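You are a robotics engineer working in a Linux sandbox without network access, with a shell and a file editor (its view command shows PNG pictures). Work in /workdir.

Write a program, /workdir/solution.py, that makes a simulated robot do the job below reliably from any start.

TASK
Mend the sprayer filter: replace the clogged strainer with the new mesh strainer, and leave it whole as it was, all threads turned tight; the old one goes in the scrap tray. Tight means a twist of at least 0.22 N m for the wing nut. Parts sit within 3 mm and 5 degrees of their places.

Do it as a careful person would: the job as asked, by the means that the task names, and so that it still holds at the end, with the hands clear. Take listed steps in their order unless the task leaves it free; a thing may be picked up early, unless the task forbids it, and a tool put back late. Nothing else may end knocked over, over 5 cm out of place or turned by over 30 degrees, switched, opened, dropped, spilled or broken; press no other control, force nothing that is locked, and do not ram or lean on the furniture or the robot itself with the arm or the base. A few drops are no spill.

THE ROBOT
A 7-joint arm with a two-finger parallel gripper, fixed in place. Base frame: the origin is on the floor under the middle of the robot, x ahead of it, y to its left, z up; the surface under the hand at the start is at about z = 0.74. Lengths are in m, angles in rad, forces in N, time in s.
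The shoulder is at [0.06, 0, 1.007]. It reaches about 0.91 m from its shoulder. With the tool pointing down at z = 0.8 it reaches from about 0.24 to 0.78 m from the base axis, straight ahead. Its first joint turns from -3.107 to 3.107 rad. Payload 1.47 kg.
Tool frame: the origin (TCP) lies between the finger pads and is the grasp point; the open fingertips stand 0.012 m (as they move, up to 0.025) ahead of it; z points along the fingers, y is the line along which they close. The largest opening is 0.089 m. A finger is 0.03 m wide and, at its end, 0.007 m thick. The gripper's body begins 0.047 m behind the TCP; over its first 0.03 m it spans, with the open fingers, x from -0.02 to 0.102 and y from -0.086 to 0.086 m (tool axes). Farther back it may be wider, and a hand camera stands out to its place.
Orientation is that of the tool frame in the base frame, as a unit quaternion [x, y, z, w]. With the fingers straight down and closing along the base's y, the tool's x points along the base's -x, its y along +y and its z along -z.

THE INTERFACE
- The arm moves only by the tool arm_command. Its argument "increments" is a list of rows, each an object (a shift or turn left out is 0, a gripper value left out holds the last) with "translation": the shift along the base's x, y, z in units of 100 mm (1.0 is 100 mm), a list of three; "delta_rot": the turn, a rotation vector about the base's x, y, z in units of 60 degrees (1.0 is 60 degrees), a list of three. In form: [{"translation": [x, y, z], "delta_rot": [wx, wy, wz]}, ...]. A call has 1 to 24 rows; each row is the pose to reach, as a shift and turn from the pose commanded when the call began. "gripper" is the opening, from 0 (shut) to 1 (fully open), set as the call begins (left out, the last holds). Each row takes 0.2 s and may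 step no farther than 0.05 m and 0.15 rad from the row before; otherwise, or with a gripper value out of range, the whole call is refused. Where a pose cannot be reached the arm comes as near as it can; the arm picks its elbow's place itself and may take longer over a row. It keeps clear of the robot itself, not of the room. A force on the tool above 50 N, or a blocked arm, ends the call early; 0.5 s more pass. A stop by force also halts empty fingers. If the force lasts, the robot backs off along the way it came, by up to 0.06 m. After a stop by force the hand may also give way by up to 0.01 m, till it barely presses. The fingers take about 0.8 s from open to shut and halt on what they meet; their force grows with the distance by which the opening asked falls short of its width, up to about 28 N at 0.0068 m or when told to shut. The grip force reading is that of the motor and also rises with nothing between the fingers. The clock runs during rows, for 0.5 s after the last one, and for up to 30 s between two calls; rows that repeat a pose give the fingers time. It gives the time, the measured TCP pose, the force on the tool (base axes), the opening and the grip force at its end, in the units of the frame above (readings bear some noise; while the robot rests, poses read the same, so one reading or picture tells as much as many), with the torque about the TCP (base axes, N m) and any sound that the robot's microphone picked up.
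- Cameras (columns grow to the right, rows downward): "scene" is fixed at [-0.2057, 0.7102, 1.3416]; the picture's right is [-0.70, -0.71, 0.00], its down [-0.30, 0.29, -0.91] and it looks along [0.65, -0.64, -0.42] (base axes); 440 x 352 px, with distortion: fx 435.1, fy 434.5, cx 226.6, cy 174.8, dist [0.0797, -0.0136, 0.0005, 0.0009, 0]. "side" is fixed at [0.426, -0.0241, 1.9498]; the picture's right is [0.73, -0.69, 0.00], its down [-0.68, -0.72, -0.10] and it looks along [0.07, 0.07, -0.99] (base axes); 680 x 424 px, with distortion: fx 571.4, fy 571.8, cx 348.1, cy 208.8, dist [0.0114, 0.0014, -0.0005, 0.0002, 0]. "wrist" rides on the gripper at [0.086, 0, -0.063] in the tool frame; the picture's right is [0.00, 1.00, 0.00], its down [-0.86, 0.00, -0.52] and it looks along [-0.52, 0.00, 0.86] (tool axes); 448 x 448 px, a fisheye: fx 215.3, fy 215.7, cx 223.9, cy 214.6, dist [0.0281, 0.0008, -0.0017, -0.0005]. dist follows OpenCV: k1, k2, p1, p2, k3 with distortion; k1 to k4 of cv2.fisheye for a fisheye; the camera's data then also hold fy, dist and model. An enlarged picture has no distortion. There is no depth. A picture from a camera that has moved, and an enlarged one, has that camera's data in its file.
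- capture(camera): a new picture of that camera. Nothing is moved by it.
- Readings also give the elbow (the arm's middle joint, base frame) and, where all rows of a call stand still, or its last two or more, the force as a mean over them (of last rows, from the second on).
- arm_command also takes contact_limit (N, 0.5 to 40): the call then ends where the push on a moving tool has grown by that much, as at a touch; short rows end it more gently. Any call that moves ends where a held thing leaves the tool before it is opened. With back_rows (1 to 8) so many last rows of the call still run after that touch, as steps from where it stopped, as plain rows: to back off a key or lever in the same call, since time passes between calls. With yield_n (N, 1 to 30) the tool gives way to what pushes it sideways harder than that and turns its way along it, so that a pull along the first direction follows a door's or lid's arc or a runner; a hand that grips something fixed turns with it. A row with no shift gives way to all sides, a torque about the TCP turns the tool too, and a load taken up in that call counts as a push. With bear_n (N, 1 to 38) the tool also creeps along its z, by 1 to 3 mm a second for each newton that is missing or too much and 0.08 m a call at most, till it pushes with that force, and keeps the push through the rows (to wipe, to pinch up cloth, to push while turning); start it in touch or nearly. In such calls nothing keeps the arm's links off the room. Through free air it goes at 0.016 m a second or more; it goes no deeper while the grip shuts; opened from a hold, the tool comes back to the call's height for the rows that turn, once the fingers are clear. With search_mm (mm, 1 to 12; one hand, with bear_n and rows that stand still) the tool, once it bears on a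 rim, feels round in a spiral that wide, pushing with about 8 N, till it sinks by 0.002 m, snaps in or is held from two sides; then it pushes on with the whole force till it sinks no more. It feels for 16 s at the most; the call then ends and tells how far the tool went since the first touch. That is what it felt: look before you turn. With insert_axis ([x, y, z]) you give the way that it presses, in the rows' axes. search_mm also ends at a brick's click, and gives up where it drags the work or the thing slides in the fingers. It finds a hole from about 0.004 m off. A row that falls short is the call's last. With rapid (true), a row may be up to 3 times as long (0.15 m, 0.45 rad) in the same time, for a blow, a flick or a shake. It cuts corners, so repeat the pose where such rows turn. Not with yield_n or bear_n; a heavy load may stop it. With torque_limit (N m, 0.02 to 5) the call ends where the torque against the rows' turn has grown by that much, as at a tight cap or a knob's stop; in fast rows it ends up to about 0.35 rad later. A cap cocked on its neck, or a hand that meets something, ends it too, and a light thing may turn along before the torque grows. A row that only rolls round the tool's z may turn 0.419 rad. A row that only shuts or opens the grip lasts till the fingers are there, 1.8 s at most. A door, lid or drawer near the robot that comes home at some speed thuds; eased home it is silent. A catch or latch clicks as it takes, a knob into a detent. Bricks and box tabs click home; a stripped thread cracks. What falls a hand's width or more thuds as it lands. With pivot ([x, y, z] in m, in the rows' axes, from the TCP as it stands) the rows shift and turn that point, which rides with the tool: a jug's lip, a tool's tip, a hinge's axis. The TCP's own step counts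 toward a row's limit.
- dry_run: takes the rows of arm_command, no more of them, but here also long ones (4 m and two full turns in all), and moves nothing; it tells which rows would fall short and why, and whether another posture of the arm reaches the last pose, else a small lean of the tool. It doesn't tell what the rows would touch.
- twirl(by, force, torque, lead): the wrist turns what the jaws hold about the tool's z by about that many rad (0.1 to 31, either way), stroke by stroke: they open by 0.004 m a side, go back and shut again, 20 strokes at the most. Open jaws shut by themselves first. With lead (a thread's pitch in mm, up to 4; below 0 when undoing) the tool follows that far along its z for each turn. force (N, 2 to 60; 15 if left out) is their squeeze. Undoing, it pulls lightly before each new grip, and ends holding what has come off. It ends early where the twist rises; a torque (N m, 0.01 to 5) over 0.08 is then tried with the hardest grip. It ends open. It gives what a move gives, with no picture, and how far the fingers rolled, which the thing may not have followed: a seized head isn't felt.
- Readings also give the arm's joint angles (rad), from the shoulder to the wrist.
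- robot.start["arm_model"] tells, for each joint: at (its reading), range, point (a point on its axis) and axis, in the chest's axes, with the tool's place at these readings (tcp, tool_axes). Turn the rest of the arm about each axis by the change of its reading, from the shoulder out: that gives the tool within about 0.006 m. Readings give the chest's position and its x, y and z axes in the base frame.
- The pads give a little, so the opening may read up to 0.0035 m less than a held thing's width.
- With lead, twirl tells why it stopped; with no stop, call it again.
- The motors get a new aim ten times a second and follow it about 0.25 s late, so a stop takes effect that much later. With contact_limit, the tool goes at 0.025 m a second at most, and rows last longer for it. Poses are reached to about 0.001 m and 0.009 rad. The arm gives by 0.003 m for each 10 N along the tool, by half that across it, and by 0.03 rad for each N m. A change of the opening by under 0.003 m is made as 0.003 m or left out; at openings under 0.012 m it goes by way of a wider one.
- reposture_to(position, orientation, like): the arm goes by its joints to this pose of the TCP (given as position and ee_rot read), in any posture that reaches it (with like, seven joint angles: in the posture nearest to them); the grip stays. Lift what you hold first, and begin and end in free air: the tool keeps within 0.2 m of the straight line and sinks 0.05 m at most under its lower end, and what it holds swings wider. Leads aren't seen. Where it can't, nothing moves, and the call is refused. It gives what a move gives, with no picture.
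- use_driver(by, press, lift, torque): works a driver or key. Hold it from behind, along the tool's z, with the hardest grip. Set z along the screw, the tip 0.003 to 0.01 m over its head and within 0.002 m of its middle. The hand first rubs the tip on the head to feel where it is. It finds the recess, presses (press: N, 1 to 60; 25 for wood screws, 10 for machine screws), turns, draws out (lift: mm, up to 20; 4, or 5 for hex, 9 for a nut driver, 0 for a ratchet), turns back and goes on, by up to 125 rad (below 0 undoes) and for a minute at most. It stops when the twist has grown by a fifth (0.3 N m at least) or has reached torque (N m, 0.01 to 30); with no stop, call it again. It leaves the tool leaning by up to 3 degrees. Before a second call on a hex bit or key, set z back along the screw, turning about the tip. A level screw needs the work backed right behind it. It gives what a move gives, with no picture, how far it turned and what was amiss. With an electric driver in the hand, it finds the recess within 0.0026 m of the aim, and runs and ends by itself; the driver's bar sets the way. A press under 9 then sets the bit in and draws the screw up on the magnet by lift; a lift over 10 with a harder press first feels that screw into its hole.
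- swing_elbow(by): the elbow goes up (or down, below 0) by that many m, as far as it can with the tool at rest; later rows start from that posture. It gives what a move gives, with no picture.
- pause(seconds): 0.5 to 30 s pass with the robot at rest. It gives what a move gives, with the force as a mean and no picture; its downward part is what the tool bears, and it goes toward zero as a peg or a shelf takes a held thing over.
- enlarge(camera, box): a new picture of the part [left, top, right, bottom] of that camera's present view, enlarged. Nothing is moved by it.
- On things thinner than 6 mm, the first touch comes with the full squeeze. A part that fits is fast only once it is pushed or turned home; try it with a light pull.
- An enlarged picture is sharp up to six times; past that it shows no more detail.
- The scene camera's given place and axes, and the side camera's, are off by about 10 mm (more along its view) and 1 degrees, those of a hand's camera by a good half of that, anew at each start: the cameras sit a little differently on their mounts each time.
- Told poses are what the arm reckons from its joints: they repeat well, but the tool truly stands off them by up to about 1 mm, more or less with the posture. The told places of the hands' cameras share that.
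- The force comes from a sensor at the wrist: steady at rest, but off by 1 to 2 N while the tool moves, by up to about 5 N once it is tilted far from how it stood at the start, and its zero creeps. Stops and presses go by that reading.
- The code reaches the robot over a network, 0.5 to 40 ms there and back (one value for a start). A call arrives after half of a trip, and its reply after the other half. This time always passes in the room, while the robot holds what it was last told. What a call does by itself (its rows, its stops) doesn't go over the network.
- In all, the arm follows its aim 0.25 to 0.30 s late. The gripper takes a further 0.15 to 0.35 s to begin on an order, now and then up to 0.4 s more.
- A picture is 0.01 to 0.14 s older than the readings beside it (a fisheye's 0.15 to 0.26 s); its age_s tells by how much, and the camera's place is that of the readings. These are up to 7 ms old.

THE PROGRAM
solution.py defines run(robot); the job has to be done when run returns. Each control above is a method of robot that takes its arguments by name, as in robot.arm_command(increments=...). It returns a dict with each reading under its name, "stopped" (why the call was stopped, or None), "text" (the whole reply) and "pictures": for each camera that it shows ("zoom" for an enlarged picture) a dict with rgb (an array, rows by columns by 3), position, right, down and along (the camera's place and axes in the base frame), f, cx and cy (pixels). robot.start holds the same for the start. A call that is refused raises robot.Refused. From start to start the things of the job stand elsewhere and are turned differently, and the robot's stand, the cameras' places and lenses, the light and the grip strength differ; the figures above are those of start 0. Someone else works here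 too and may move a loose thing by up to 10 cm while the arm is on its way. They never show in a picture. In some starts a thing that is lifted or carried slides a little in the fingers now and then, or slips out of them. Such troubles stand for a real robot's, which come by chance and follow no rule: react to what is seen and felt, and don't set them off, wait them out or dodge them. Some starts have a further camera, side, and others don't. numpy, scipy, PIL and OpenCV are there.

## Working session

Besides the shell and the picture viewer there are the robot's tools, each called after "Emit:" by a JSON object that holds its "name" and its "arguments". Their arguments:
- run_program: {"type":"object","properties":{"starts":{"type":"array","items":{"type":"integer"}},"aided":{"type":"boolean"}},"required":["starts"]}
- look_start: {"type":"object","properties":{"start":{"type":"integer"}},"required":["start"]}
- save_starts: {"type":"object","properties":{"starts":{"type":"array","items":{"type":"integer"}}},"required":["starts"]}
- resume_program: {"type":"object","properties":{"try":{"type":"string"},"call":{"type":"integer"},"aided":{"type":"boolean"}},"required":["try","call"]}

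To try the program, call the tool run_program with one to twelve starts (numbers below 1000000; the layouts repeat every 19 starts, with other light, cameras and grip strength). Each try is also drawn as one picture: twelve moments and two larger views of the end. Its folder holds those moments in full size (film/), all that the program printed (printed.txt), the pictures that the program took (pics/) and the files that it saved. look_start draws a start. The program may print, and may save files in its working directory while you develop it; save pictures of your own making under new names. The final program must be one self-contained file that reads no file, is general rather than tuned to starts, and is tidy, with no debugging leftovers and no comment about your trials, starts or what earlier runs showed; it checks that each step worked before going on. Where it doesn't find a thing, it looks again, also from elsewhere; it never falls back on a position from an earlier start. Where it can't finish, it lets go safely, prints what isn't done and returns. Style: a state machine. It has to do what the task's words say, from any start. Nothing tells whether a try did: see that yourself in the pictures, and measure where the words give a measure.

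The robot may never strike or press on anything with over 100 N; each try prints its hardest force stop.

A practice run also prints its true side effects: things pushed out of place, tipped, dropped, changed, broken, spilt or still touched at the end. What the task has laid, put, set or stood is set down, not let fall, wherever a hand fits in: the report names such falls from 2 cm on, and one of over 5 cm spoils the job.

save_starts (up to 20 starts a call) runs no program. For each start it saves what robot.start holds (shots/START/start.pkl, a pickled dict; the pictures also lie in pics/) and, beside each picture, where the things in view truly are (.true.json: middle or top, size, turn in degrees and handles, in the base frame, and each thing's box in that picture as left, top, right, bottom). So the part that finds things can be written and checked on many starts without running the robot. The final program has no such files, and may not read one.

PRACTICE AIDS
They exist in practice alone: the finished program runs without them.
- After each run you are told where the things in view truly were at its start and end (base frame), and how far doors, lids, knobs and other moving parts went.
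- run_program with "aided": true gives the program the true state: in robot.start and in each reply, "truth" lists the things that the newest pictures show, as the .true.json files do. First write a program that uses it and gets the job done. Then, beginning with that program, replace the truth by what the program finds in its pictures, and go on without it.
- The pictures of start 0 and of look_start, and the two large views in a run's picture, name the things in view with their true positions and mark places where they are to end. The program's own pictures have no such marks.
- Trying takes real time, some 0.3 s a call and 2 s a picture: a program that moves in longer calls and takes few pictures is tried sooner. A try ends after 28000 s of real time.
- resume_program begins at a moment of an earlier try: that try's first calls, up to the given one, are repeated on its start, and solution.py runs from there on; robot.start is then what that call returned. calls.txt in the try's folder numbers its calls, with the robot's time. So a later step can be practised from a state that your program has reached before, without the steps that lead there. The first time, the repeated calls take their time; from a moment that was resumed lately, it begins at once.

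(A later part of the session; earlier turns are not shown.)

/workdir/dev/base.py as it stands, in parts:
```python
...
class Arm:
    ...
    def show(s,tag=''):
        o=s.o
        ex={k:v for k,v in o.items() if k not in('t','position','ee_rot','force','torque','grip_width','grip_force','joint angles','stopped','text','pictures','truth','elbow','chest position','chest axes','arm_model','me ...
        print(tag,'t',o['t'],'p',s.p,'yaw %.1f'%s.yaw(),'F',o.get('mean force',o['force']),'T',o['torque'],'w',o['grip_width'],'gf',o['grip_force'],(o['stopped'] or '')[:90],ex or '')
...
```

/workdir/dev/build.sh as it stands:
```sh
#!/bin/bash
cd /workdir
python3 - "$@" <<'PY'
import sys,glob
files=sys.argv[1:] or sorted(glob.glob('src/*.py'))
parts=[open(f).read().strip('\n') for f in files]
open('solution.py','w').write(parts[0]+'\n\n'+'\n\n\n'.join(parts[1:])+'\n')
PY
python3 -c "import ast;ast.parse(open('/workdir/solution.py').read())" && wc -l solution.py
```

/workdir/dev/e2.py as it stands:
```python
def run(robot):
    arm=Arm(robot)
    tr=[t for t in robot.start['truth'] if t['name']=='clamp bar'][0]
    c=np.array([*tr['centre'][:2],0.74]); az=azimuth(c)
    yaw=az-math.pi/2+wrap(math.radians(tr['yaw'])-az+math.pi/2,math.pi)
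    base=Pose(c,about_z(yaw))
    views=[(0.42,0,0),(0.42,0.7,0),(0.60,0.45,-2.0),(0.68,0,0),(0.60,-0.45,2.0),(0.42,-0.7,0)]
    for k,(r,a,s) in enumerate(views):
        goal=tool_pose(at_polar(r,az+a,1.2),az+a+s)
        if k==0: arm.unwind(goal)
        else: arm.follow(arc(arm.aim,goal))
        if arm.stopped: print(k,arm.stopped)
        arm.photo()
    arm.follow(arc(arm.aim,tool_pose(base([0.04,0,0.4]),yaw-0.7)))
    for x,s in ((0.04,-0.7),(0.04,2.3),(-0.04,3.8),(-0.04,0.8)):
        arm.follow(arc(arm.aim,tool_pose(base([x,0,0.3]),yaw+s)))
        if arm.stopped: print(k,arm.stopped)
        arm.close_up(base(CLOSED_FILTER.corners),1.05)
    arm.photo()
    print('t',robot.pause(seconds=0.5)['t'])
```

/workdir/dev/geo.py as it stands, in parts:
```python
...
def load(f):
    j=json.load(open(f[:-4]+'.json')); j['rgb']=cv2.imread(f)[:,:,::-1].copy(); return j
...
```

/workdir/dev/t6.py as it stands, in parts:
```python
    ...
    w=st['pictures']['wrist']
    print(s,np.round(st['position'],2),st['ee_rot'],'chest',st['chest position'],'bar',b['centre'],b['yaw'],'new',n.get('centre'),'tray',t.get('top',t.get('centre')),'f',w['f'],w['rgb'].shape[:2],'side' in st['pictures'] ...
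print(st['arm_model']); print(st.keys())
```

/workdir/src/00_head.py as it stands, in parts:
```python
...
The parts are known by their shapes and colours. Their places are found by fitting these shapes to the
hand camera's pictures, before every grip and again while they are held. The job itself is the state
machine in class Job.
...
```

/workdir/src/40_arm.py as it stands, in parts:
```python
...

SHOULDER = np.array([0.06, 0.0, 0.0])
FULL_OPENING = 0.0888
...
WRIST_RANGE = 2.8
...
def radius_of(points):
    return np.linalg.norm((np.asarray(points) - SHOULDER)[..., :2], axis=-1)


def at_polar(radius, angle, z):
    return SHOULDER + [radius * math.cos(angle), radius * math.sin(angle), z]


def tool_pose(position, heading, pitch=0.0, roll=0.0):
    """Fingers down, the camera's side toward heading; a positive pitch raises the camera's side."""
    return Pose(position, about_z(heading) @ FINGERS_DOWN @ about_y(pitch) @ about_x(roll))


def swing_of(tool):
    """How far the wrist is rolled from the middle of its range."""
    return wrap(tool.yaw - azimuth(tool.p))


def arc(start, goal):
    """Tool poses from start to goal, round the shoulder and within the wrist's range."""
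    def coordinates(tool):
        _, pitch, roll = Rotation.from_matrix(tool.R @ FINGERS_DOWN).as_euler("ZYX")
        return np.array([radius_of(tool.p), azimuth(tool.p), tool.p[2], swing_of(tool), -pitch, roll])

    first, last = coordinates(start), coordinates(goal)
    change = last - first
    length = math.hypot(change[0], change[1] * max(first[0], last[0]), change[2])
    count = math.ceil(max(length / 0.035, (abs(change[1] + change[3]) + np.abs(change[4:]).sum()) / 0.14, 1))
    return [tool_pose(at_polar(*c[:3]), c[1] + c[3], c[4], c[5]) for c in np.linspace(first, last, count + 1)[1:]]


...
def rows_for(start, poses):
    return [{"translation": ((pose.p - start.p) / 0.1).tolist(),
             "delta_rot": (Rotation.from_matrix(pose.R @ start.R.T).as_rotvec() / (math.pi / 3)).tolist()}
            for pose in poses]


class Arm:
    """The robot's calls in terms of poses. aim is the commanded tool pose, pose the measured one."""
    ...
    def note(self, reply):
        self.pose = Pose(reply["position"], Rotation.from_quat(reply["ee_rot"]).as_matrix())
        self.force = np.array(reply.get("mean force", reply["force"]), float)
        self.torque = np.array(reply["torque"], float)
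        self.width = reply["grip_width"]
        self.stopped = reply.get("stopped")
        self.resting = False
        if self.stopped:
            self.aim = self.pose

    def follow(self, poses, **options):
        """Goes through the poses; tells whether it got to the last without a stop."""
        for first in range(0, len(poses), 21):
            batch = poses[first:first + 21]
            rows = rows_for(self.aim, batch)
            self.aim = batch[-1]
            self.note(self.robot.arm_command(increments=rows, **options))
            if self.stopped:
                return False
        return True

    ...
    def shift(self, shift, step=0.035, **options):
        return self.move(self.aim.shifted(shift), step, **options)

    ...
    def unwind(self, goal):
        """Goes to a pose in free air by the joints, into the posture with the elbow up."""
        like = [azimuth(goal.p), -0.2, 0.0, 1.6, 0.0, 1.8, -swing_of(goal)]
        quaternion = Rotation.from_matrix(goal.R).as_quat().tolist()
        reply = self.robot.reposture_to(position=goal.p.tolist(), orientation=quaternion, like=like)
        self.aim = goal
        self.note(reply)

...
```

Emit:
{"name": "run_program", "arguments": {"starts": [0,1,2,3,4,5,6,7,8,9], "aided": true}}

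```text
start 0: the program ran to its end; ended at 46 s after 35 calls; force stops 0; side effects: none; picture: runs/016_start0/film.png
truly, at the start (base frame, m): mesh strainer middle [0.397, -0.067, 0.778], turned -146.0 degrees; filter housing middle [0.52, 0.07, 0.84], turned -90.0 degrees; clamp bar middle [0.52, 0.07, 0.9], turned -90.0 degrees; wing nut middle [0.52, 0.118, 0.919], turned -90.0 degrees; wing nut middle [0.52, 0.022, 0.919], turned -90.0 degrees; scrap tray top [0.455, 0.379, 0.744], turned -85.0 degrees
truly, at the end (base frame, m): mesh strainer middle [0.397, -0.067, 0.778], turned -146.0 degrees; filter housing middle [0.52, 0.07, 0.84], turned -90.0 degrees; clamp bar middle [0.52, 0.07, 0.9], turned -90.0 degrees; wing nut middle [0.52, 0.118, 0.919], turned -90.0 degrees; wing nut middle [0.52, 0.022, 0.919], turned -90.0 degrees; scrap tray top [0.455, 0.379, 0.744], turned -85.0 degrees; scrap tray middle [0.455, 0.379, 0.76], turned -85.0 degrees
t 45.6

start 1: the program ran to its end; ended at 45 s after 35 calls; force stops 0; side effects: none; picture: runs/016_start1/film.png
truly, at the start (base frame, m): mesh strainer middle [0.547, 0.327, 0.778], turned 123.0 degrees; filter housing middle [0.46, 0.488, 0.84], turned -45.0 degrees; clamp bar middle [0.46, 0.488, 0.9], turned -45.0 degrees; wing nut middle [0.426, 0.522, 0.919], turned -45.0 degrees; wing nut middle [0.493, 0.454, 0.919], turned -45.0 degrees; scrap tray top [0.208, 0.623, 0.744], turned -80.0 degrees
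truly, at the end (base frame, m): mesh strainer middle [0.547, 0.327, 0.778], turned 123.0 degrees; filter housing middle [0.46, 0.488, 0.84], turned -45.0 degrees; clamp bar middle [0.46, 0.488, 0.9], turned -45.0 degrees; wing nut middle [0.426, 0.522, 0.919], turned -45.0 degrees; wing nut middle [0.493, 0.454, 0.919], turned -45.0 degrees; scrap tray top [0.208, 0.623, 0.744], turned -80.0 degrees; scrap tray middle [0.208, 0.623, 0.76], turned -80.0 degrees
t 45.1

start 2: the program ran to its end; ended at 47 s after 35 calls; force stops 0; side effects: none; picture: runs/016_start2/film.png
truly, at the start (base frame, m): mesh strainer middle [0.458, -0.134, 0.778], turned 65.0 degrees; filter housing middle [0.52, 0.02, 0.84], turned -90.0 degrees; clamp bar middle [0.52, 0.02, 0.9], turned -90.0 degrees; wing nut middle [0.52, 0.068, 0.919], turned -90.0 degrees; wing nut middle [0.52, -0.028, 0.919], turned -90.0 degrees; scrap tray top [0.465, 0.253, 0.744], turned -56.0 degrees
truly, at the end (base frame, m): mesh strainer middle [0.458, -0.134, 0.778], turned 65.0 degrees; filter housing middle [0.52, 0.02, 0.84], turned -90.0 degrees; clamp bar middle [0.52, 0.02, 0.9], turned -90.0 degrees; wing nut middle [0.52, 0.068, 0.919], turned -90.0 degrees; wing nut middle [0.52, -0.028, 0.919], turned -90.0 degrees; scrap tray top [0.465, 0.253, 0.744], turned -56.0 degrees; scrap tray middle [0.465, 0.253, 0.76], turned -56.0 degrees
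t 46.6

start 3: the program ran to its end; ended at 46 s after 35 calls; force stops 0; side effects: none; picture: runs/016_start3/film.png
truly, at the start (base frame, m): mesh strainer middle [0.531, -0.033, 0.778], turned 118.0 degrees; filter housing middle [0.52, 0.12, 0.84], turned -90.0 degrees; clamp bar middle [0.52, 0.12, 0.9], turned -90.0 degrees; wing nut middle [0.52, 0.168, 0.919], turned -90.0 degrees; wing nut middle [0.52, 0.072, 0.919], turned -90.0 degrees; scrap tray top [0.554, 0.404, 0.744], turned -50.0 degrees; scrap tray middle [0.554, 0.404, 0.76], turned -50.0 degrees
truly, at the end (base frame, m): mesh strainer middle [0.531, -0.033, 0.778], turned 118.0 degrees; filter housing middle [0.52, 0.12, 0.84], turned -90.0 degrees; clamp bar middle [0.52, 0.12, 0.9], turned -90.0 degrees; wing nut middle [0.52, 0.168, 0.919], turned -90.0 degrees; wing nut middle [0.52, 0.072, 0.919], turned -90.0 degrees; scrap tray top [0.554, 0.404, 0.744], turned -50.0 degrees; scrap tray middle [0.554, 0.404, 0.76], turned -50.0 degrees
t 45.5

start 4: the program ran to its end; ended at 47 s after 35 calls; force stops 0; side effects: none; picture: runs/016_start4/film.png
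truly, at the start (base frame, m): mesh strainer middle [0.443, -0.03, 0.754], turned 2.0 degrees; filter housing middle [0.47, 0.12, 0.84], turned -90.0 degrees; clamp bar middle [0.47, 0.12, 0.9], turned -90.0 degrees; wing nut middle [0.47, 0.168, 0.919], turned -90.0 degrees; wing nut middle [0.47, 0.072, 0.919], turned -90.0 degrees; scrap tray top [0.508, 0.409, 0.744], turned -73.0 degrees
truly, at the end (base frame, m): mesh strainer middle [0.443, -0.03, 0.754], turned 2.0 degrees; filter housing middle [0.47, 0.12, 0.84], turned -90.0 degrees; clamp bar middle [0.47, 0.12, 0.9], turned -90.0 degrees; wing nut middle [0.47, 0.168, 0.919], turned -90.0 degrees; wing nut middle [0.47, 0.072, 0.919], turned -90.0 degrees; scrap tray top [0.508, 0.409, 0.744], turned -73.0 degrees; scrap tray middle [0.508, 0.409, 0.76], turned -73.0 degrees
t 47.3

start 5: the program ran to its end; ended at 46 s after 35 calls; force stops 0; side effects: none; picture: runs/016_start5/film.png
truly, at the start (base frame, m): mesh strainer middle [0.432, -0.174, 0.778], turned 53.0 degrees; filter housing middle [0.52, 0.02, 0.84], turned -90.0 degrees; clamp bar middle [0.52, 0.02, 0.9], turned -90.0 degrees; wing nut middle [0.52, 0.068, 0.919], turned -90.0 degrees; wing nut middle [0.52, -0.028, 0.919], turned -90.0 degrees; scrap tray top [0.407, 0.269, 0.744], turned -117.0 degrees; peg block middle [0.51, -0.25, 0.758], turned -82.0 degrees
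truly, at the end (base frame, m): mesh strainer middle [0.432, -0.174, 0.778], turned 53.0 degrees; filter housing middle [0.52, 0.02, 0.84], turned -90.0 degrees; clamp bar middle [0.52, 0.02, 0.9], turned -90.0 degrees; wing nut middle [0.52, 0.068, 0.919], turned -90.0 degrees; wing nut middle [0.52, -0.028, 0.919], turned -90.0 degrees; scrap tray top [0.407, 0.269, 0.744], turned -117.0 degrees; scrap tray middle [0.407, 0.269, 0.76], turned -117.0 degrees
t 46.1

start 6: the program ran to its end; ended at 44 s after 35 calls; force stops 0; side effects: none; picture: runs/016_start6/film.png
truly, at the start (base frame, m): mesh strainer middle [0.285, 0.45, 0.778], turned 75.0 degrees; filter housing middle [0.389, 0.488, 0.84], turned -45.0 degrees; clamp bar middle [0.389, 0.488, 0.9], turned -45.0 degrees; wing nut middle [0.355, 0.522, 0.919], turned -45.0 degrees; wing nut middle [0.423, 0.454, 0.919], turned -45.0 degrees; scrap tray top [0.152, 0.698, 0.744], turned -65.0 degrees
truly, at the end (base frame, m): mesh strainer middle [0.285, 0.45, 0.778], turned 75.0 degrees; filter housing middle [0.389, 0.488, 0.84], turned -45.0 degrees; clamp bar middle [0.389, 0.488, 0.9], turned -45.0 degrees; wing nut middle [0.355, 0.522, 0.919], turned -45.0 degrees; wing nut middle [0.423, 0.454, 0.919], turned -45.0 degrees; scrap tray top [0.152, 0.698, 0.744], turned -65.0 degrees
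t 44.3

start 7: the program ran to its end; ended at 46 s after 35 calls; force stops 0; side effects: none; picture: runs/016_start7/film.png
truly, at the start (base frame, m): mesh strainer middle [0.587, -0.263, 0.778], turned 5.0 degrees; filter housing middle [0.52, 0.07, 0.84], turned -90.0 degrees; clamp bar middle [0.52, 0.07, 0.9], turned -90.0 degrees; wing nut middle [0.52, 0.118, 0.919], turned -90.0 degrees; wing nut middle [0.52, 0.022, 0.919], turned -90.0 degrees; scrap tray top [0.589, 0.343, 0.744], turned -85.0 degrees; peg block middle [0.51, -0.2, 0.758], turned -82.0 degrees
truly, at the end (base frame, m): mesh strainer middle [0.587, -0.263, 0.778], turned 5.0 degrees; filter housing middle [0.52, 0.07, 0.84], turned -90.0 degrees; clamp bar middle [0.52, 0.07, 0.9], turned -90.0 degrees; wing nut middle [0.52, 0.118, 0.919], turned -90.0 degrees; wing nut middle [0.52, 0.022, 0.919], turned -90.0 degrees; scrap tray top [0.589, 0.343, 0.744], turned -85.0 degrees
t 46.3

start 8: the program ran to its end; ended at 47 s after 35 calls; force stops 0; side effects: none; picture: runs/016_start8/film.png
truly, at the start (base frame, m): mesh strainer middle [0.459, -0.068, 0.778], turned 145.0 degrees; filter housing middle [0.52, 0.07, 0.84], turned -90.0 degrees; clamp bar middle [0.52, 0.07, 0.9], turned -90.0 degrees; wing nut middle [0.52, 0.118, 0.919], turned -90.0 degrees; wing nut middle [0.52, 0.022, 0.919], turned -90.0 degrees; scrap tray top [0.628, 0.371, 0.744], turned -107.0 degrees
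truly, at the end (base frame, m): mesh strainer middle [0.459, -0.068, 0.778], turned 145.0 degrees; filter housing middle [0.52, 0.07, 0.84], turned -90.0 degrees; clamp bar middle [0.52, 0.07, 0.9], turned -90.0 degrees; wing nut middle [0.52, 0.118, 0.919], turned -90.0 degrees; wing nut middle [0.52, 0.022, 0.919], turned -90.0 degrees; scrap tray top [0.628, 0.371, 0.744], turned -107.0 degrees
t 47.0

start 9: the program ran to its end; ended at 39 s after 34 calls; force stops 0; side effects: none; picture: runs/016_start9/film.png
truly, at the start (base frame, m): mesh strainer middle [0.653, 0.039, 0.778], turned -179.0 degrees; filter housing middle [0.57, 0.07, 0.84], turned -90.0 degrees; clamp bar middle [0.57, 0.07, 0.9], turned -90.0 degrees; wing nut middle [0.57, 0.118, 0.919], turned -90.0 degrees; wing nut middle [0.57, 0.022, 0.919], turned -90.0 degrees; scrap tray top [0.483, 0.307, 0.744], turned -67.0 degrees; scrap tray middle [0.483, 0.307, 0.76], turned -67.0 degrees
truly, at the end (base frame, m): mesh strainer middle [0.653, 0.039, 0.778], turned -179.0 degrees; filter housing middle [0.57, 0.07, 0.84], turned -90.0 degrees; clamp bar middle [0.57, 0.07, 0.9], turned -90.0 degrees; wing nut middle [0.57, 0.118, 0.919], turned -90.0 degrees; wing nut middle [0.57, 0.022, 0.919], turned -90.0 degrees; scrap tray top [0.483, 0.307, 0.744], turned -67.0 degrees; scrap tray middle [0.483, 0.307, 0.76], turned -67.0 degrees
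5 stopped in row 1: the arm was blocked (arm near the robot's body); the commanded pose is now the measured one
t 38.7
```

```bash
cd /workdir && ls runs/016_start9; cut -c1-260 runs/016_start9/calls.txt | sed -n 1,26p; python3 -c "
import pickle
for s in range(19): print(s,pickle.load(open(f'shots/{s}/start.pkl','rb'))['joint angles'])"
```

```text
calls.txt
film
film.png
pics
printed.txt
solution.py
1 3.6 s reposture_to
2 4.7 s pause
3 4.7 s capture
4 7.0 s arm_command
5 8.0 s pause
6 8.0 s capture
7 11.4 s arm_command
8 12.4 s pause
9 12.4 s capture
10 13.2 s arm_command
11 14.2 s pause
12 14.2 s capture
13 17.2 s arm_command
14 18.2 s pause
15 18.2 s capture
16 22.2 s arm_command
17 23.2 s pause
18 23.2 s capture
19 25.9 s arm_command
20 26.6 s arm_command
21 27.6 s pause
22 27.6 s enlarge
23 28.4 s arm_command
24 29.4 s pause
25 29.4 s enlarge
26 32.1 s arm_command
0 [1.562, -0.545, -0.815, 1.611, -0.41, 1.897, -2.454]
1 [1.588, -0.019, 0.012, 1.491, -0.002, 1.672, -1.541]
2 [-0.637, -0.426, 0.038, 1.777, 0.017, 1.787, 2.545]
3 [0.925, 0.08, 0.038, 1.534, -0.003, 1.527, -2.178]
4 [1.161, -0.546, -0.468, 1.73, -0.251, 1.899, -2.47]
5 [-0.702, -0.244, 0.094, 1.749, 0.023, 1.635, 2.534]
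6 [1.723, -0.232, 0.016, 1.623, 0.003, 1.751, -1.403]
7 [-0.717, -0.216, 0.112, 1.747, 0.024, 1.611, 2.534]
8 [-0.648, -0.136, 0.019, 1.546, 0.005, 1.731, 2.517]
9 [0.396, 0.084, 0.173, 1.36, -0.014, 1.7, -2.574]
10 [1.23, -0.681, -0.667, 1.993, -0.405, 1.703, -2.519]
11 [0.92, -0.115, 0.014, 1.567, 0.002, 1.693, -2.206]
12 [0.969, -0.337, -0.283, 1.948, -0.093, 1.52, -2.436]
13 [1.55, -0.075, 0.005, 1.58, 0.002, 1.639, -1.585]
14 [1.204, -0.508, -0.501, 1.883, -0.239, 1.71, -2.414]
15 [0.829, -0.14, 0.016, 1.614, 0.002, 1.667, -2.295]
16 [1.756, -0.145, 0.016, 1.471, 0.002, 1.815, -1.372]
17 [-1.763, -0.698, 0.757, 1.637, 0.508, 1.998, 2.236]
18 [-0.513, -0.311, 0.075, 1.904, 0.023, 1.55, 2.7]
```

View /workdir/runs/016_start9/film.png

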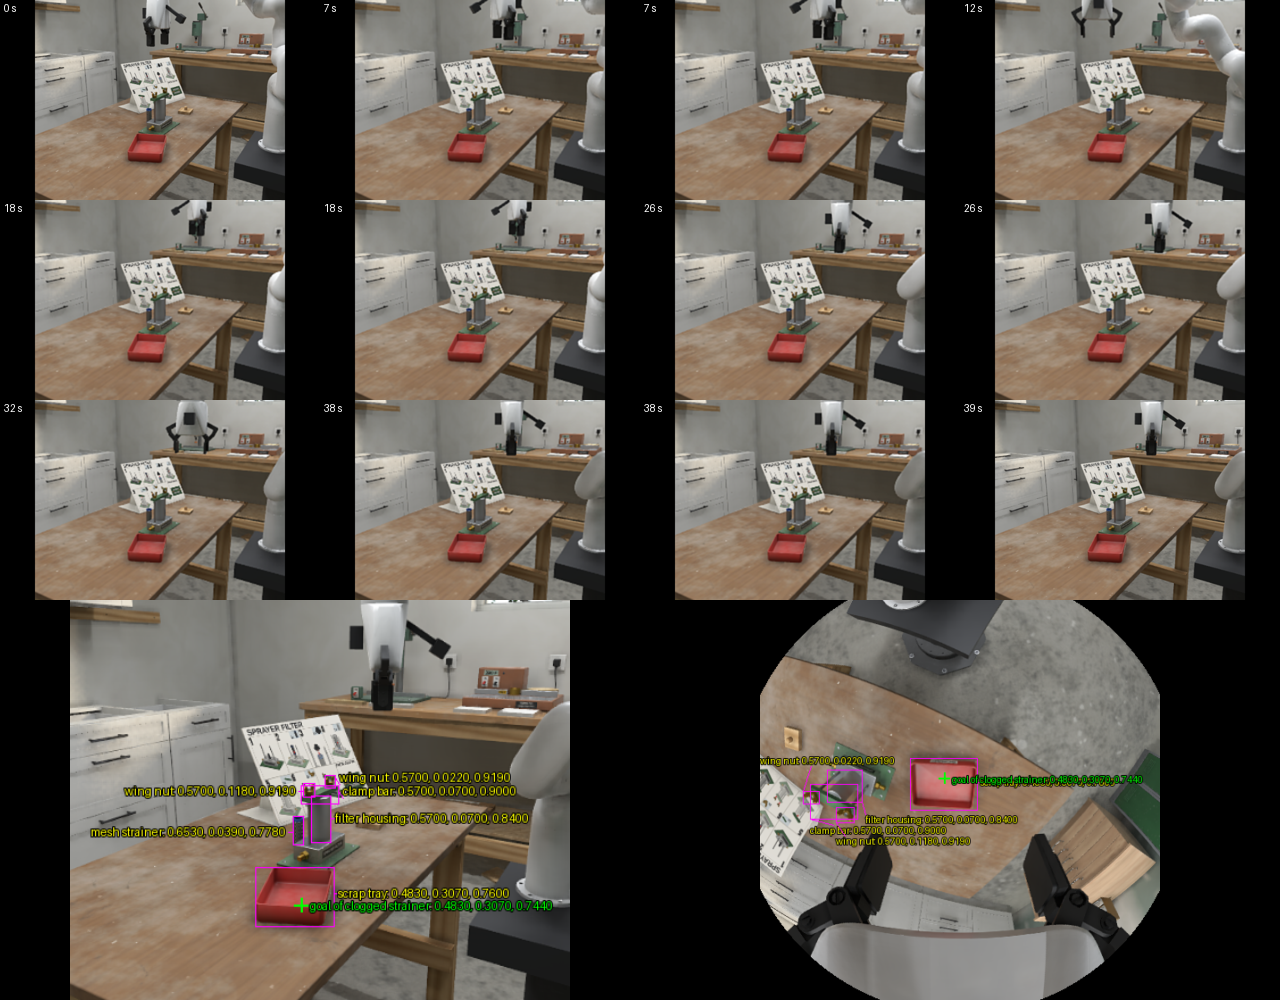

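```bash
cd /workdir && cat > dev/e3.py <<'EOF'
def run(robot):
    np.set_printoptions(precision=3,suppress=True)
    class Spy:
        def __getattr__(s,n):
            f=getattr(robot,n)
            if n!='arm_command': return f
            def g(**k):
                o=f(**k); print(len(k['increments']),o['position'],o['joint angles'],'|',o['stopped'],'|',[(k,v) for k,v in o.items() if k not in('t','position','ee_rot','force','torque','grip_width','grip_force','joint angles','stopped','text','pictures','truth','elbow','chest position','chest axes','arm_model')], o['text'][:150].replace('\n',' / ')); return o
            return g
    arm=Arm(Spy())
    az=0.136
    views=[(0.42,0,0),(0.42,0.7,0),(0.60,0.45,-2.0),(0.68,0,0)]
    for k,(r,a,s) in enumerate(views):
        goal=tool_pose(at_polar(r,az+a,1.2),az+a+s)
        if k==0: arm.unwind(goal)
        else: arm.follow(arc(arm.aim,goal))
        print('goal',goal.p)
    arm.shift([0,0,-0.01])
    for r,z in ((0.6,1.2),(0.66,1.15),(0.70,1.1),(0.72,1.05),(0.74,0.95),(0.74,0.85),(0.76,0.85),(0.22,1.1),(0.25,0.8),(0.25,1.05)):
        g=tool_pose(at_polar(r,az,z),az)
        o=robot.dry_run(increments=rows_for(arm.aim,[g])); print(r,z,{k:v for k,v in o.items() if k!='text'},o['text'][:200])
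EOF
dev/build.sh src/*.py dev/e3.py
```

```text
525 solution.py
```

Emit:
{"name": "run_program", "arguments": {"starts": [9], "aided": true}}

```text
start 9: the program ran to its end; ended at 11 s after 15 calls; force stops 0; side effects: none; picture: runs/017_start9/film.png
truly, at the start (base frame, m): mesh strainer middle [0.653, 0.039, 0.778], turned -179.0 degrees; filter housing middle [0.57, 0.07, 0.84], turned -90.0 degrees; clamp bar middle [0.57, 0.07, 0.9], turned -90.0 degrees; wing nut middle [0.57, 0.118, 0.919], turned -90.0 degrees; wing nut middle [0.57, 0.022, 0.919], turned -90.0 degrees; scrap tray top [0.483, 0.307, 0.744], turned -67.0 degrees; scrap tray middle [0.483, 0.307, 0.76], turned -67.0 degrees
truly, at the end (base frame, m): mesh strainer middle [0.653, 0.039, 0.778], turned -179.0 degrees; filter housing middle [0.57, 0.07, 0.84], turned -90.0 degrees; clamp bar middle [0.57, 0.07, 0.9], turned -90.0 degrees; wing nut middle [0.57, 0.118, 0.919], turned -90.0 degrees; wing nut middle [0.57, 0.022, 0.919], turned -90.0 degrees; scrap tray top [0.483, 0.307, 0.744], turned -67.0 degrees; scrap tray middle [0.483, 0.307, 0.76], turned -67.0 degrees
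931]}, {'name': 'wing nut', 'centre': [0.57, 0.022, 0.919], 'size': [0.041, 0.019, 0.026], 'yaw': -90.0, 'tilt': 0, 'foot_top_z': [0.906, 0.931]}, {'name': 'scrap tray', 'top': [0.483, 0.307, 0.744], 'size': [0.158, 0.118], 'yaw': -67.0}, {'name': 'scrap tray', 'centre': [0.483, 0.307, 0.76], 'size': [0.17, 0.13, 0.04], 'yaw': -67.0, 'tilt': 0, 'foot_top_z': [0.74, 0.78]}], 'pictures': {}} every row is in reach
0.25 0.8 {'stopped': None, 'every row is in reach': '', 'truth': [{'name': 'mesh strainer', 'centre': [0.653, 0.039, 0.778], 'size': [0.028, 0.028, 0.076], 'yaw': -179.0, 'tilt': 0, 'foot_top_z': [0.74, 0.816]}, {'name': 'filter housing', 'centre': [0.57, 0.07, 0.84], 'size': [0.051, 0.051, 0.108], 'yaw': -90.0, 'tilt': 0, 'foot_top_z': [0.786, 0.894]}, {'name': 'clamp bar', 'centre': [0.57, 0.07, 0.9], 'size': [0.128, 0.026, 0.012], 'yaw': -90.0, 'tilt': 0, 'foot_top_z': [0.894, 0.906]}, {'name': 'wing nut', 'centre': [0.57, 0.118, 0.919], 'size': [0.041, 0.019, 0.026], 'yaw': -90.0, 'tilt': 0, 'foot_top_z': [0.906, 0.931]}, {'name': 'wing nut', 'centre': [0.57, 0.022, 0.919], 'size': [0.041, 0.019, 0.026], 'yaw': -90.0, 'tilt': 0, 'foot_top_z': [0.906, 0.931]}, {'name': 'scrap tray', 'top': [0.483, 0.307, 0.744], 'size': [0.158, 0.118], 'yaw': -67.0}, {'name': 'scrap tray', 'centre': [0.483, 0.307, 0.76], 'size': [0.17, 0.13, 0.04], 'yaw': -67.0, 'tilt': 0, 'foot_top_z': [0.74, 0.78]}], 'pictures': {}} every row is in reach
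0.25 1.05 {'stopped': None, 'every row is in reach': '', 'truth': [{'name': 'mesh strainer', 'centre': [0.653, 0.039, 0.778], 'size': [0.028, 0.028, 0.076], 'yaw': -179.0, 'tilt': 0, 'foot_top_z': [0.74, 0.816]}, {'name': 'filter housing', 'centre': [0.57, 0.07, 0.84], 'size': [0.051, 0.051, 0.108], 'yaw': -90.0, 'tilt': 0, 'foot_top_z': [0.786, 0.894]}, {'name': 'clamp bar', 'centre': [0.57, 0.07, 0.9], 'size': [0.128, 0.026, 0.012], 'yaw': -90.0, 'tilt': 0, 'foot_top_z': [0.894, 0.906]}, {'name': 'wing nut', 'centre': [0.57, 0.118, 0.919], 'size': [0.041, 0.019, 0.026], 'yaw': -90.0, 'tilt': 0, 'foot_top_z': [0.906, 0.931]}, {'name': 'wing nut', 'centre': [0.57, 0.022, 0.919], 'size': [0.041, 0.019, 0.026], 'yaw': -90.0, 'tilt': 0, 'foot_top_z': [0.906, 0.931]}, {'name': 'scrap tray', 'top': [0.483, 0.307, 0.744], 'size': [0.158, 0.118], 'yaw': -67.0}, {'name': 'scrap tray', 'centre': [0.483, 0.307, 0.76], 'size': [0.17, 0.13, 0.04], 'yaw': -67.0, 'tilt': 0, 'foot_top_z': [0.74, 0.78]}], 'pictures': {}} every row is in reach
```

```bash
cd /workdir && sed "s/'truth': .*'pictures': {}}//" runs/017_start9/printed.txt | cut -c1-900
```

```text
goal [0.476 0.057 1.2  ]
9 [0.3414, 0.3118, 1.1999] [0.473, -0.103, 0.332, 1.47, 0.031, 1.772, -0.031] | None | [("joints allow a turn about the tool's z of", [3.142, -2.967])] t: 6.0 / position: [0.3414, 0.3118, 1.1999] / ee_rot: [0.913, 0.408, -0.001, 0.002] / force: [0.0, 0.1, -0.1] / torque: [-0.02, 0.0, 0.0] / grip_width: 0.0887 / g
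goal [0.342 0.312 1.2  ]
17 [0.501, 0.334, 1.199] [0.583, 0.606, 0.192, 0.487, -0.119, 2.053, 1.534] | None | [('out of reach, approached as far as the arm can', 'row 13 (row 13: the arm is stretched; short by 0.005 m and 0.035 rad)'), ("joints allow a turn about the tool's z of", [1.571, -4.712])] t: 9.4 / position: [0.501, 0.334, 1.199] / ee_rot: [0.911, -0.411, -0.001, -0.002] / force: [-0.3, -0.3, 0.3] / torque: [0.04, -0.04, 0.0] / grip_width: 0.0887 / 
goal [0.56  0.332 1.2  ]
12 [0.5087, 0.3261, 1.1982] [0.565, 0.623, 0.195, 0.461, -0.126, 2.063, 1.447] | None | [('out of reach, approached as far as the arm can', 'row 1 (row 1: the arm is stretched; short by 0.012 m and 0.07 rad)'), ("joints allow a turn about the tool's z of", [1.571, -4.538])] t: 10.2 / position: [0.5087, 0.3261, 1.1982] / ee_rot: [0.925, -0.381, -0.001, -0.001] / force: [0.0, 0.1, 0.0] / torque: [-0.01, -0.01, 0.0] / grip_width: 0.08
goal [0.734 0.092 1.2  ]
1 [0.5089, 0.3264, 1.1877] [0.529, 0.515, 0.208, 0.688, -0.106, 1.948, 1.454] | None | [("joints allow a turn about the tool's z of", [1.745, -4.712])] t: 10.9 / position: [0.5089, 0.3264, 1.1877] / ee_rot: [0.925, -0.381, -0.002, -0.001] / force: [-0.1, -0.3, 0.3] / torque: [0.04, -0.01, 0.0] / grip_width: 0.0
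0.6 1.2 {'stopped': None, 'every row is in reach': '',  every row is in reach
0.66 1.15 {'stopped': None, 'every row is in reach': '',  every row is in reach
0.7 1.1 {'stopped': None, 'every row is in reach': '',  every row is in reach
0.72 1.05 {'stopped': None, 'every row is in reach': '',  every row is in reach
0.74 0.95 {'stopped': None, 'every row is in reach': '',  every row is in reach
0.74 0.85 {'stopped': None, 'every row is in reach': '',  every row is in reach
0.76 0.85 {'stopped': None, 'every row is in reach': '',  every row is in reach
0.22 1.1 {'stopped': None, 'every row is in reach': '',  every row is in reach
0.25 0.8 {'stopped': None, 'every row is in reach': '',  every row is in reach
0.25 1.05 {'stopped': None, 'every row is in reach': '',  every row is in reach
```

```bash
cd /workdir && python3 - <<'EOF'
s=open('src/40_arm.py').read()
s=s.replace('''        self.stopped = reply.get("stopped")
''','''        self.stopped = reply.get("stopped") or next((key for key in reply if key.startswith("out of reach")), None)
''')
s=s.replace('''SHOULDER = np.array([0.06, 0.0, 0.0])''','''SHOULDER = np.array([0.06, 0.0, 1.007])''')
s=s.replace('''    return SHOULDER + [radius * math.cos(angle), radius * math.sin(angle), z]
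''','''    return np.array([SHOULDER[0] + radius * math.cos(angle), SHOULDER[1] + radius * math.sin(angle), z])
''')
s=s.replace('''def arc(start, goal):''','''def in_reach(tool):
    """Whether the arm gets its wrist to where this tool pose needs it."""
    axis = tool.R[:, 2]
    offset = tool.p - 0.247 * axis - SHOULDER
    along = offset @ axis
    span = math.hypot(along, np.linalg.norm(offset - along * axis) - 0.076)
    return 0.24 < span < 0.637 and radius_of(tool.p) > 0.24 and abs(swing_of(tool)) <= WRIST_RANGE


def arc(start, goal):''')
open('src/40_arm.py','w').write(s)
s=open('dev/e2.py').read()
s=s.replace("views=[(0.42,0,0),(0.42,0.7,0),(0.60,0.45,-2.0),(0.68,0,0),(0.60,-0.45,2.0),(0.42,-0.7,0)]","views=[(0.36,0,1.2,2.7),(0.45,0.6,1.2,2.2),(0.58,0.45,1.12,0.9),(0.5,0,1.2,0),(0.58,-0.45,1.12,-0.9),(0.45,-0.6,1.2,-2.2)]")
s=s.replace("(r,a,s)","(r,a,z,s)").replace("az+a,1.2)","az+a,z)").replace("base([0.04,0,0.4])","base([0.04,0,0.33])").replace("base([x,0,0.3])","base([x,0,0.285])")
s=s.replace("if k==0: arm.unwind(goal)","if k==0: arm.unwind(tool_pose(goal.p,az)); arm.follow(arc(arm.aim,goal))")
s=s.replace("    print('t',robot.pause(seconds=0.5)['t'])\n","")
open('dev/e2.py','w').write(s)
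EOF
dev/build.sh src/*.py dev/e2.py
```

```text
532 solution.py
```

Emit:
{"name": "run_program", "arguments": {"starts": [0,1,2,3,4,5,6,7,8,9]}}

```text
start 0: the program crashed; ended at 0 s after 0 calls; force stops 0; side effects: none; picture: runs/018_start0/film.png
truly, at the start (base frame, m): mesh strainer middle [0.397, -0.067, 0.778], turned -146.0 degrees; filter housing middle [0.52, 0.07, 0.84], turned -90.0 degrees; clamp bar middle [0.52, 0.07, 0.9], turned -90.0 degrees; wing nut middle [0.52, 0.118, 0.919], turned -90.0 degrees; wing nut middle [0.52, 0.022, 0.919], turned -90.0 degrees; scrap tray top [0.455, 0.379, 0.744], turned -85.0 degrees
truly, at the end (base frame, m): mesh strainer middle [0.397, -0.067, 0.778], turned -146.0 degrees; filter housing middle [0.52, 0.07, 0.84], turned -90.0 degrees; clamp bar middle [0.52, 0.07, 0.9], turned -90.0 degrees; wing nut middle [0.52, 0.118, 0.919], turned -90.0 degrees; wing nut middle [0.52, 0.022, 0.919], turned -90.0 degrees; scrap tray top [0.455, 0.379, 0.744], turned -85.0 degrees
Traceback (most recent call last):
  File "solution.py", line 516, in run
    tr=[t for t in robot.start['truth'] if t['name']=='clamp bar'][0]
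                   ~~~~~~~~~~~^^^^^^^^^
KeyError: 'truth'

start 1: the program crashed; ended at 0 s after 0 calls; force stops 0; side effects: none; picture: runs/018_start1/film.png
truly, at the start (base frame, m): mesh strainer middle [0.547, 0.327, 0.778], turned 123.0 degrees; filter housing middle [0.46, 0.488, 0.84], turned -45.0 degrees; clamp bar middle [0.46, 0.488, 0.9], turned -45.0 degrees; wing nut middle [0.426, 0.522, 0.919], turned -45.0 degrees; wing nut middle [0.493, 0.454, 0.919], turned -45.0 degrees; scrap tray top [0.208, 0.623, 0.744], turned -80.0 degrees
truly, at the end (base frame, m): mesh strainer middle [0.547, 0.327, 0.778], turned 123.0 degrees; filter housing middle [0.46, 0.488, 0.84], turned -45.0 degrees; clamp bar middle [0.46, 0.488, 0.9], turned -45.0 degrees; wing nut middle [0.426, 0.522, 0.919], turned -45.0 degrees; wing nut middle [0.493, 0.454, 0.919], turned -45.0 degrees; scrap tray top [0.208, 0.623, 0.744], turned -80.0 degrees
Traceback (most recent call last):
  File "solution.py", line 516, in run
    tr=[t for t in robot.start['truth'] if t['name']=='clamp bar'][0]
                   ~~~~~~~~~~~^^^^^^^^^
KeyError: 'truth'

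start 2: the program crashed; ended at 0 s after 0 calls; force stops 0; side effects: none; picture: runs/018_start2/film.png
truly, at the start (base frame, m): mesh strainer middle [0.458, -0.134, 0.778], turned 65.0 degrees; filter housing middle [0.52, 0.02, 0.84], turned -90.0 degrees; clamp bar middle [0.52, 0.02, 0.9], turned -90.0 degrees; wing nut middle [0.52, 0.068, 0.919], turned -90.0 degrees; wing nut middle [0.52, -0.028, 0.919], turned -90.0 degrees; scrap tray top [0.465, 0.253, 0.744], turned -56.0 degrees
truly, at the end (base frame, m): mesh strainer middle [0.458, -0.134, 0.778], turned 65.0 degrees; filter housing middle [0.52, 0.02, 0.84], turned -90.0 degrees; clamp bar middle [0.52, 0.02, 0.9], turned -90.0 degrees; wing nut middle [0.52, 0.068, 0.919], turned -90.0 degrees; wing nut middle [0.52, -0.028, 0.919], turned -90.0 degrees; scrap tray top [0.465, 0.253, 0.744], turned -56.0 degrees
Traceback (most recent call last):
  File "solution.py", line 516, in run
    tr=[t for t in robot.start['truth'] if t['name']=='clamp bar'][0]
                   ~~~~~~~~~~~^^^^^^^^^
KeyError: 'truth'

start 3: the program crashed; ended at 0 s after 0 calls; force stops 0; side effects: none; picture: runs/018_start3/film.png
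truly, at the start (base frame, m): mesh strainer middle [0.531, -0.033, 0.778], turned 118.0 degrees; filter housing middle [0.52, 0.12, 0.84], turned -90.0 degrees; clamp bar middle [0.52, 0.12, 0.9], turned -90.0 degrees; wing nut middle [0.52, 0.168, 0.919], turned -90.0 degrees; wing nut middle [0.52, 0.072, 0.919], turned -90.0 degrees; scrap tray top [0.554, 0.404, 0.744], turned -50.0 degrees; scrap tray middle [0.554, 0.404, 0.76], turned -50.0 degrees
truly, at the end (base frame, m): mesh strainer middle [0.531, -0.033, 0.778], turned 118.0 degrees; filter housing middle [0.52, 0.12, 0.84], turned -90.0 degrees; clamp bar middle [0.52, 0.12, 0.9], turned -90.0 degrees; wing nut middle [0.52, 0.168, 0.919], turned -90.0 degrees; wing nut middle [0.52, 0.072, 0.919], turned -90.0 degrees; scrap tray top [0.554, 0.404, 0.744], turned -50.0 degrees; scrap tray middle [0.554, 0.404, 0.76], turned -50.0 degrees
Traceback (most recent call last):
  File "solution.py", line 516, in run
    tr=[t for t in robot.start['truth'] if t['name']=='clamp bar'][0]
                   ~~~~~~~~~~~^^^^^^^^^
KeyError: 'truth'

start 4: the program crashed; ended at 0 s after 0 calls; force stops 0; side effects: none; picture: runs/018_start4/film.png
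truly, at the start (base frame, m): mesh strainer middle [0.443, -0.03, 0.754], turned 2.0 degrees; filter housing middle [0.47, 0.12, 0.84], turned -90.0 degrees; clamp bar middle [0.47, 0.12, 0.9], turned -90.0 degrees; wing nut middle [0.47, 0.168, 0.919], turned -90.0 degrees; wing nut middle [0.47, 0.072, 0.919], turned -90.0 degrees; scrap tray top [0.508, 0.409, 0.744], turned -73.0 degrees
truly, at the end (base frame, m): mesh strainer middle [0.443, -0.03, 0.754], turned 2.0 degrees; filter housing middle [0.47, 0.12, 0.84], turned -90.0 degrees; clamp bar middle [0.47, 0.12, 0.9], turned -90.0 degrees; wing nut middle [0.47, 0.168, 0.919], turned -90.0 degrees; wing nut middle [0.47, 0.072, 0.919], turned -90.0 degrees; scrap tray top [0.508, 0.409, 0.744], turned -73.0 degrees
Traceback (most recent call last):
  File "solution.py", line 516, in run
    tr=[t for t in robot.start['truth'] if t['name']=='clamp bar'][0]
                   ~~~~~~~~~~~^^^^^^^^^
KeyError: 'truth'

start 5: the program crashed; ended at 0 s after 0 calls; force stops 0; side effects: none; picture: runs/018_start5/film.png
truly, at the start (base frame, m): mesh strainer middle [0.432, -0.174, 0.778], turned 53.0 degrees; filter housing middle [0.52, 0.02, 0.84], turned -90.0 degrees; clamp bar middle [0.52, 0.02, 0.9], turned -90.0 degrees; wing nut middle [0.52, 0.068, 0.919], turned -90.0 degrees; wing nut middle [0.52, -0.028, 0.919], turned -90.0 degrees; scrap tray top [0.407, 0.269, 0.744], turned -117.0 degrees; peg block middle [0.51, -0.25, 0.758], turned -82.0 degrees
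truly, at the end (base frame, m): mesh strainer middle [0.432, -0.174, 0.778], turned 53.0 degrees; filter housing middle [0.52, 0.02, 0.84], turned -90.0 degrees; clamp bar middle [0.52, 0.02, 0.9], turned -90.0 degrees; wing nut middle [0.52, 0.068, 0.919], turned -90.0 degrees; wing nut middle [0.52, -0.028, 0.919], turned -90.0 degrees; scrap tray top [0.407, 0.269, 0.744], turned -117.0 degrees; peg block middle [0.51, -0.25, 0.758], turned -82.0 degrees
Traceback (most recent call last):
  File "solution.py", line 516, in run
    tr=[t for t in robot.start['truth'] if t['name']=='clamp bar'][0]
                   ~~~~~~~~~~~^^^^^^^^^
KeyError: 'truth'

start 6: the program crashed; ended at 0 s after 0 calls; force stops 0; side effects: none; picture: runs/018_start6/film.png
truly, at the start (base frame, m): mesh strainer middle [0.285, 0.45, 0.778], turned 75.0 degrees; filter housing middle [0.389, 0.488, 0.84], turned -45.0 degrees; clamp bar middle [0.389, 0.488, 0.9], turned -45.0 degrees; wing nut middle [0.355, 0.522, 0.919], turned -45.0 degrees; wing nut middle [0.423, 0.454, 0.919], turned -45.0 degrees; scrap tray top [0.152, 0.698, 0.744], turned -65.0 degrees
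truly, at the end (base frame, m): mesh strainer middle [0.285, 0.45, 0.778], turned 75.0 degrees; filter housing middle [0.389, 0.488, 0.84], turned -45.0 degrees; clamp bar middle [0.389, 0.488, 0.9], turned -45.0 degrees; wing nut middle [0.355, 0.522, 0.919], turned -45.0 degrees; wing nut middle [0.423, 0.454, 0.919], turned -45.0 degrees; scrap tray top [0.152, 0.698, 0.744], turned -65.0 degrees
Traceback (most recent call last):
  File "solution.py", line 516, in run
    tr=[t for t in robot.start['truth'] if t['name']=='clamp bar'][0]
                   ~~~~~~~~~~~^^^^^^^^^
KeyError: 'truth'

start 7: the program crashed; ended at 0 s after 0 calls; force stops 0; side effects: none; picture: runs/018_start7/film.png
truly, at the start (base frame, m): mesh strainer middle [0.587, -0.263, 0.778], turned 5.0 degrees; filter housing middle [0.52, 0.07, 0.84], turned -90.0 degrees; clamp bar middle [0.52, 0.07, 0.9], turned -90.0 degrees; wing nut middle [0.52, 0.118, 0.919], turned -90.0 degrees; wing nut middle [0.52, 0.022, 0.919], turned -90.0 degrees; scrap tray top [0.589, 0.343, 0.744], turned -85.0 degrees; peg block middle [0.51, -0.2, 0.758], turned -82.0 degrees
truly, at the end (base frame, m): mesh strainer middle [0.587, -0.263, 0.778], turned 5.0 degrees; filter housing middle [0.52, 0.07, 0.84], turned -90.0 degrees; clamp bar middle [0.52, 0.07, 0.9], turned -90.0 degrees; wing nut middle [0.52, 0.118, 0.919], turned -90.0 degrees; wing nut middle [0.52, 0.022, 0.919], turned -90.0 degrees; scrap tray top [0.589, 0.343, 0.744], turned -85.0 degrees; peg block middle [0.51, -0.2, 0.758], turned -82.0 degrees
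Traceback (most recent call last):
  File "solution.py", line 516, in run
    tr=[t for t in robot.start['truth'] if t['name']=='clamp bar'][0]
                   ~~~~~~~~~~~^^^^^^^^^
KeyError: 'truth'

start 8: the program crashed; ended at 0 s after 0 calls; force stops 0; side effects: none; picture: runs/018_start8/film.png
truly, at the start (base frame, m): mesh strainer middle [0.459, -0.068, 0.778], turned 145.0 degrees; filter housing middle [0.52, 0.07, 0.84], turned -90.0 degrees; clamp bar middle [0.52, 0.07, 0.9], turned -90.0 degrees; wing nut middle [0.52, 0.118, 0.919], turned -90.0 degrees; wing nut middle [0.52, 0.022, 0.919], turned -90.0 degrees; scrap tray top [0.628, 0.371, 0.744], turned -107.0 degrees
truly, at the end (base frame, m): mesh strainer middle [0.459, -0.068, 0.778], turned 145.0 degrees; filter housing middle [0.52, 0.07, 0.84], turned -90.0 degrees; clamp bar middle [0.52, 0.07, 0.9], turned -90.0 degrees; wing nut middle [0.52, 0.118, 0.919], turned -90.0 degrees; wing nut middle [0.52, 0.022, 0.919], turned -90.0 degrees; scrap tray top [0.628, 0.371, 0.744], turned -107.0 degrees
Traceback (most recent call last):
  File "solution.py", line 516, in run
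    tr=[t for t in robot.start['truth'] if t['name']=='clamp bar'][0]
                   ~~~~~~~~~~~^^^^^^^^^
KeyError: 'truth'

start 9: the program crashed; ended at 0 s after 0 calls; force stops 0; side effects: none; picture: runs/018_start9/film.png
truly, at the start (base frame, m): mesh strainer middle [0.653, 0.039, 0.778], turned -179.0 degrees; filter housing middle [0.57, 0.07, 0.84], turned -90.0 degrees; clamp bar middle [0.57, 0.07, 0.9], turned -90.0 degrees; wing nut middle [0.57, 0.118, 0.919], turned -90.0 degrees; wing nut middle [0.57, 0.022, 0.919], turned -90.0 degrees; scrap tray top [0.483, 0.307, 0.744], turned -67.0 degrees; scrap tray middle [0.483, 0.307, 0.76], turned -67.0 degrees
truly, at the end (base frame, m): mesh strainer middle [0.653, 0.039, 0.778], turned -179.0 degrees; filter housing middle [0.57, 0.07, 0.84], turned -90.0 degrees; clamp bar middle [0.57, 0.07, 0.9], turned -90.0 degrees; wing nut middle [0.57, 0.118, 0.919], turned -90.0 degrees; wing nut middle [0.57, 0.022, 0.919], turned -90.0 degrees; scrap tray top [0.483, 0.307, 0.744], turned -67.0 degrees; scrap tray middle [0.483, 0.307, 0.76], turned -67.0 degrees
Traceback (most recent call last):
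  File "solution.py", line 516, in run
    tr=[t for t in robot.start['truth'] if t['name']=='clamp bar'][0]
                   ~~~~~~~~~~~^^^^^^^^^
KeyError: 'truth'
```

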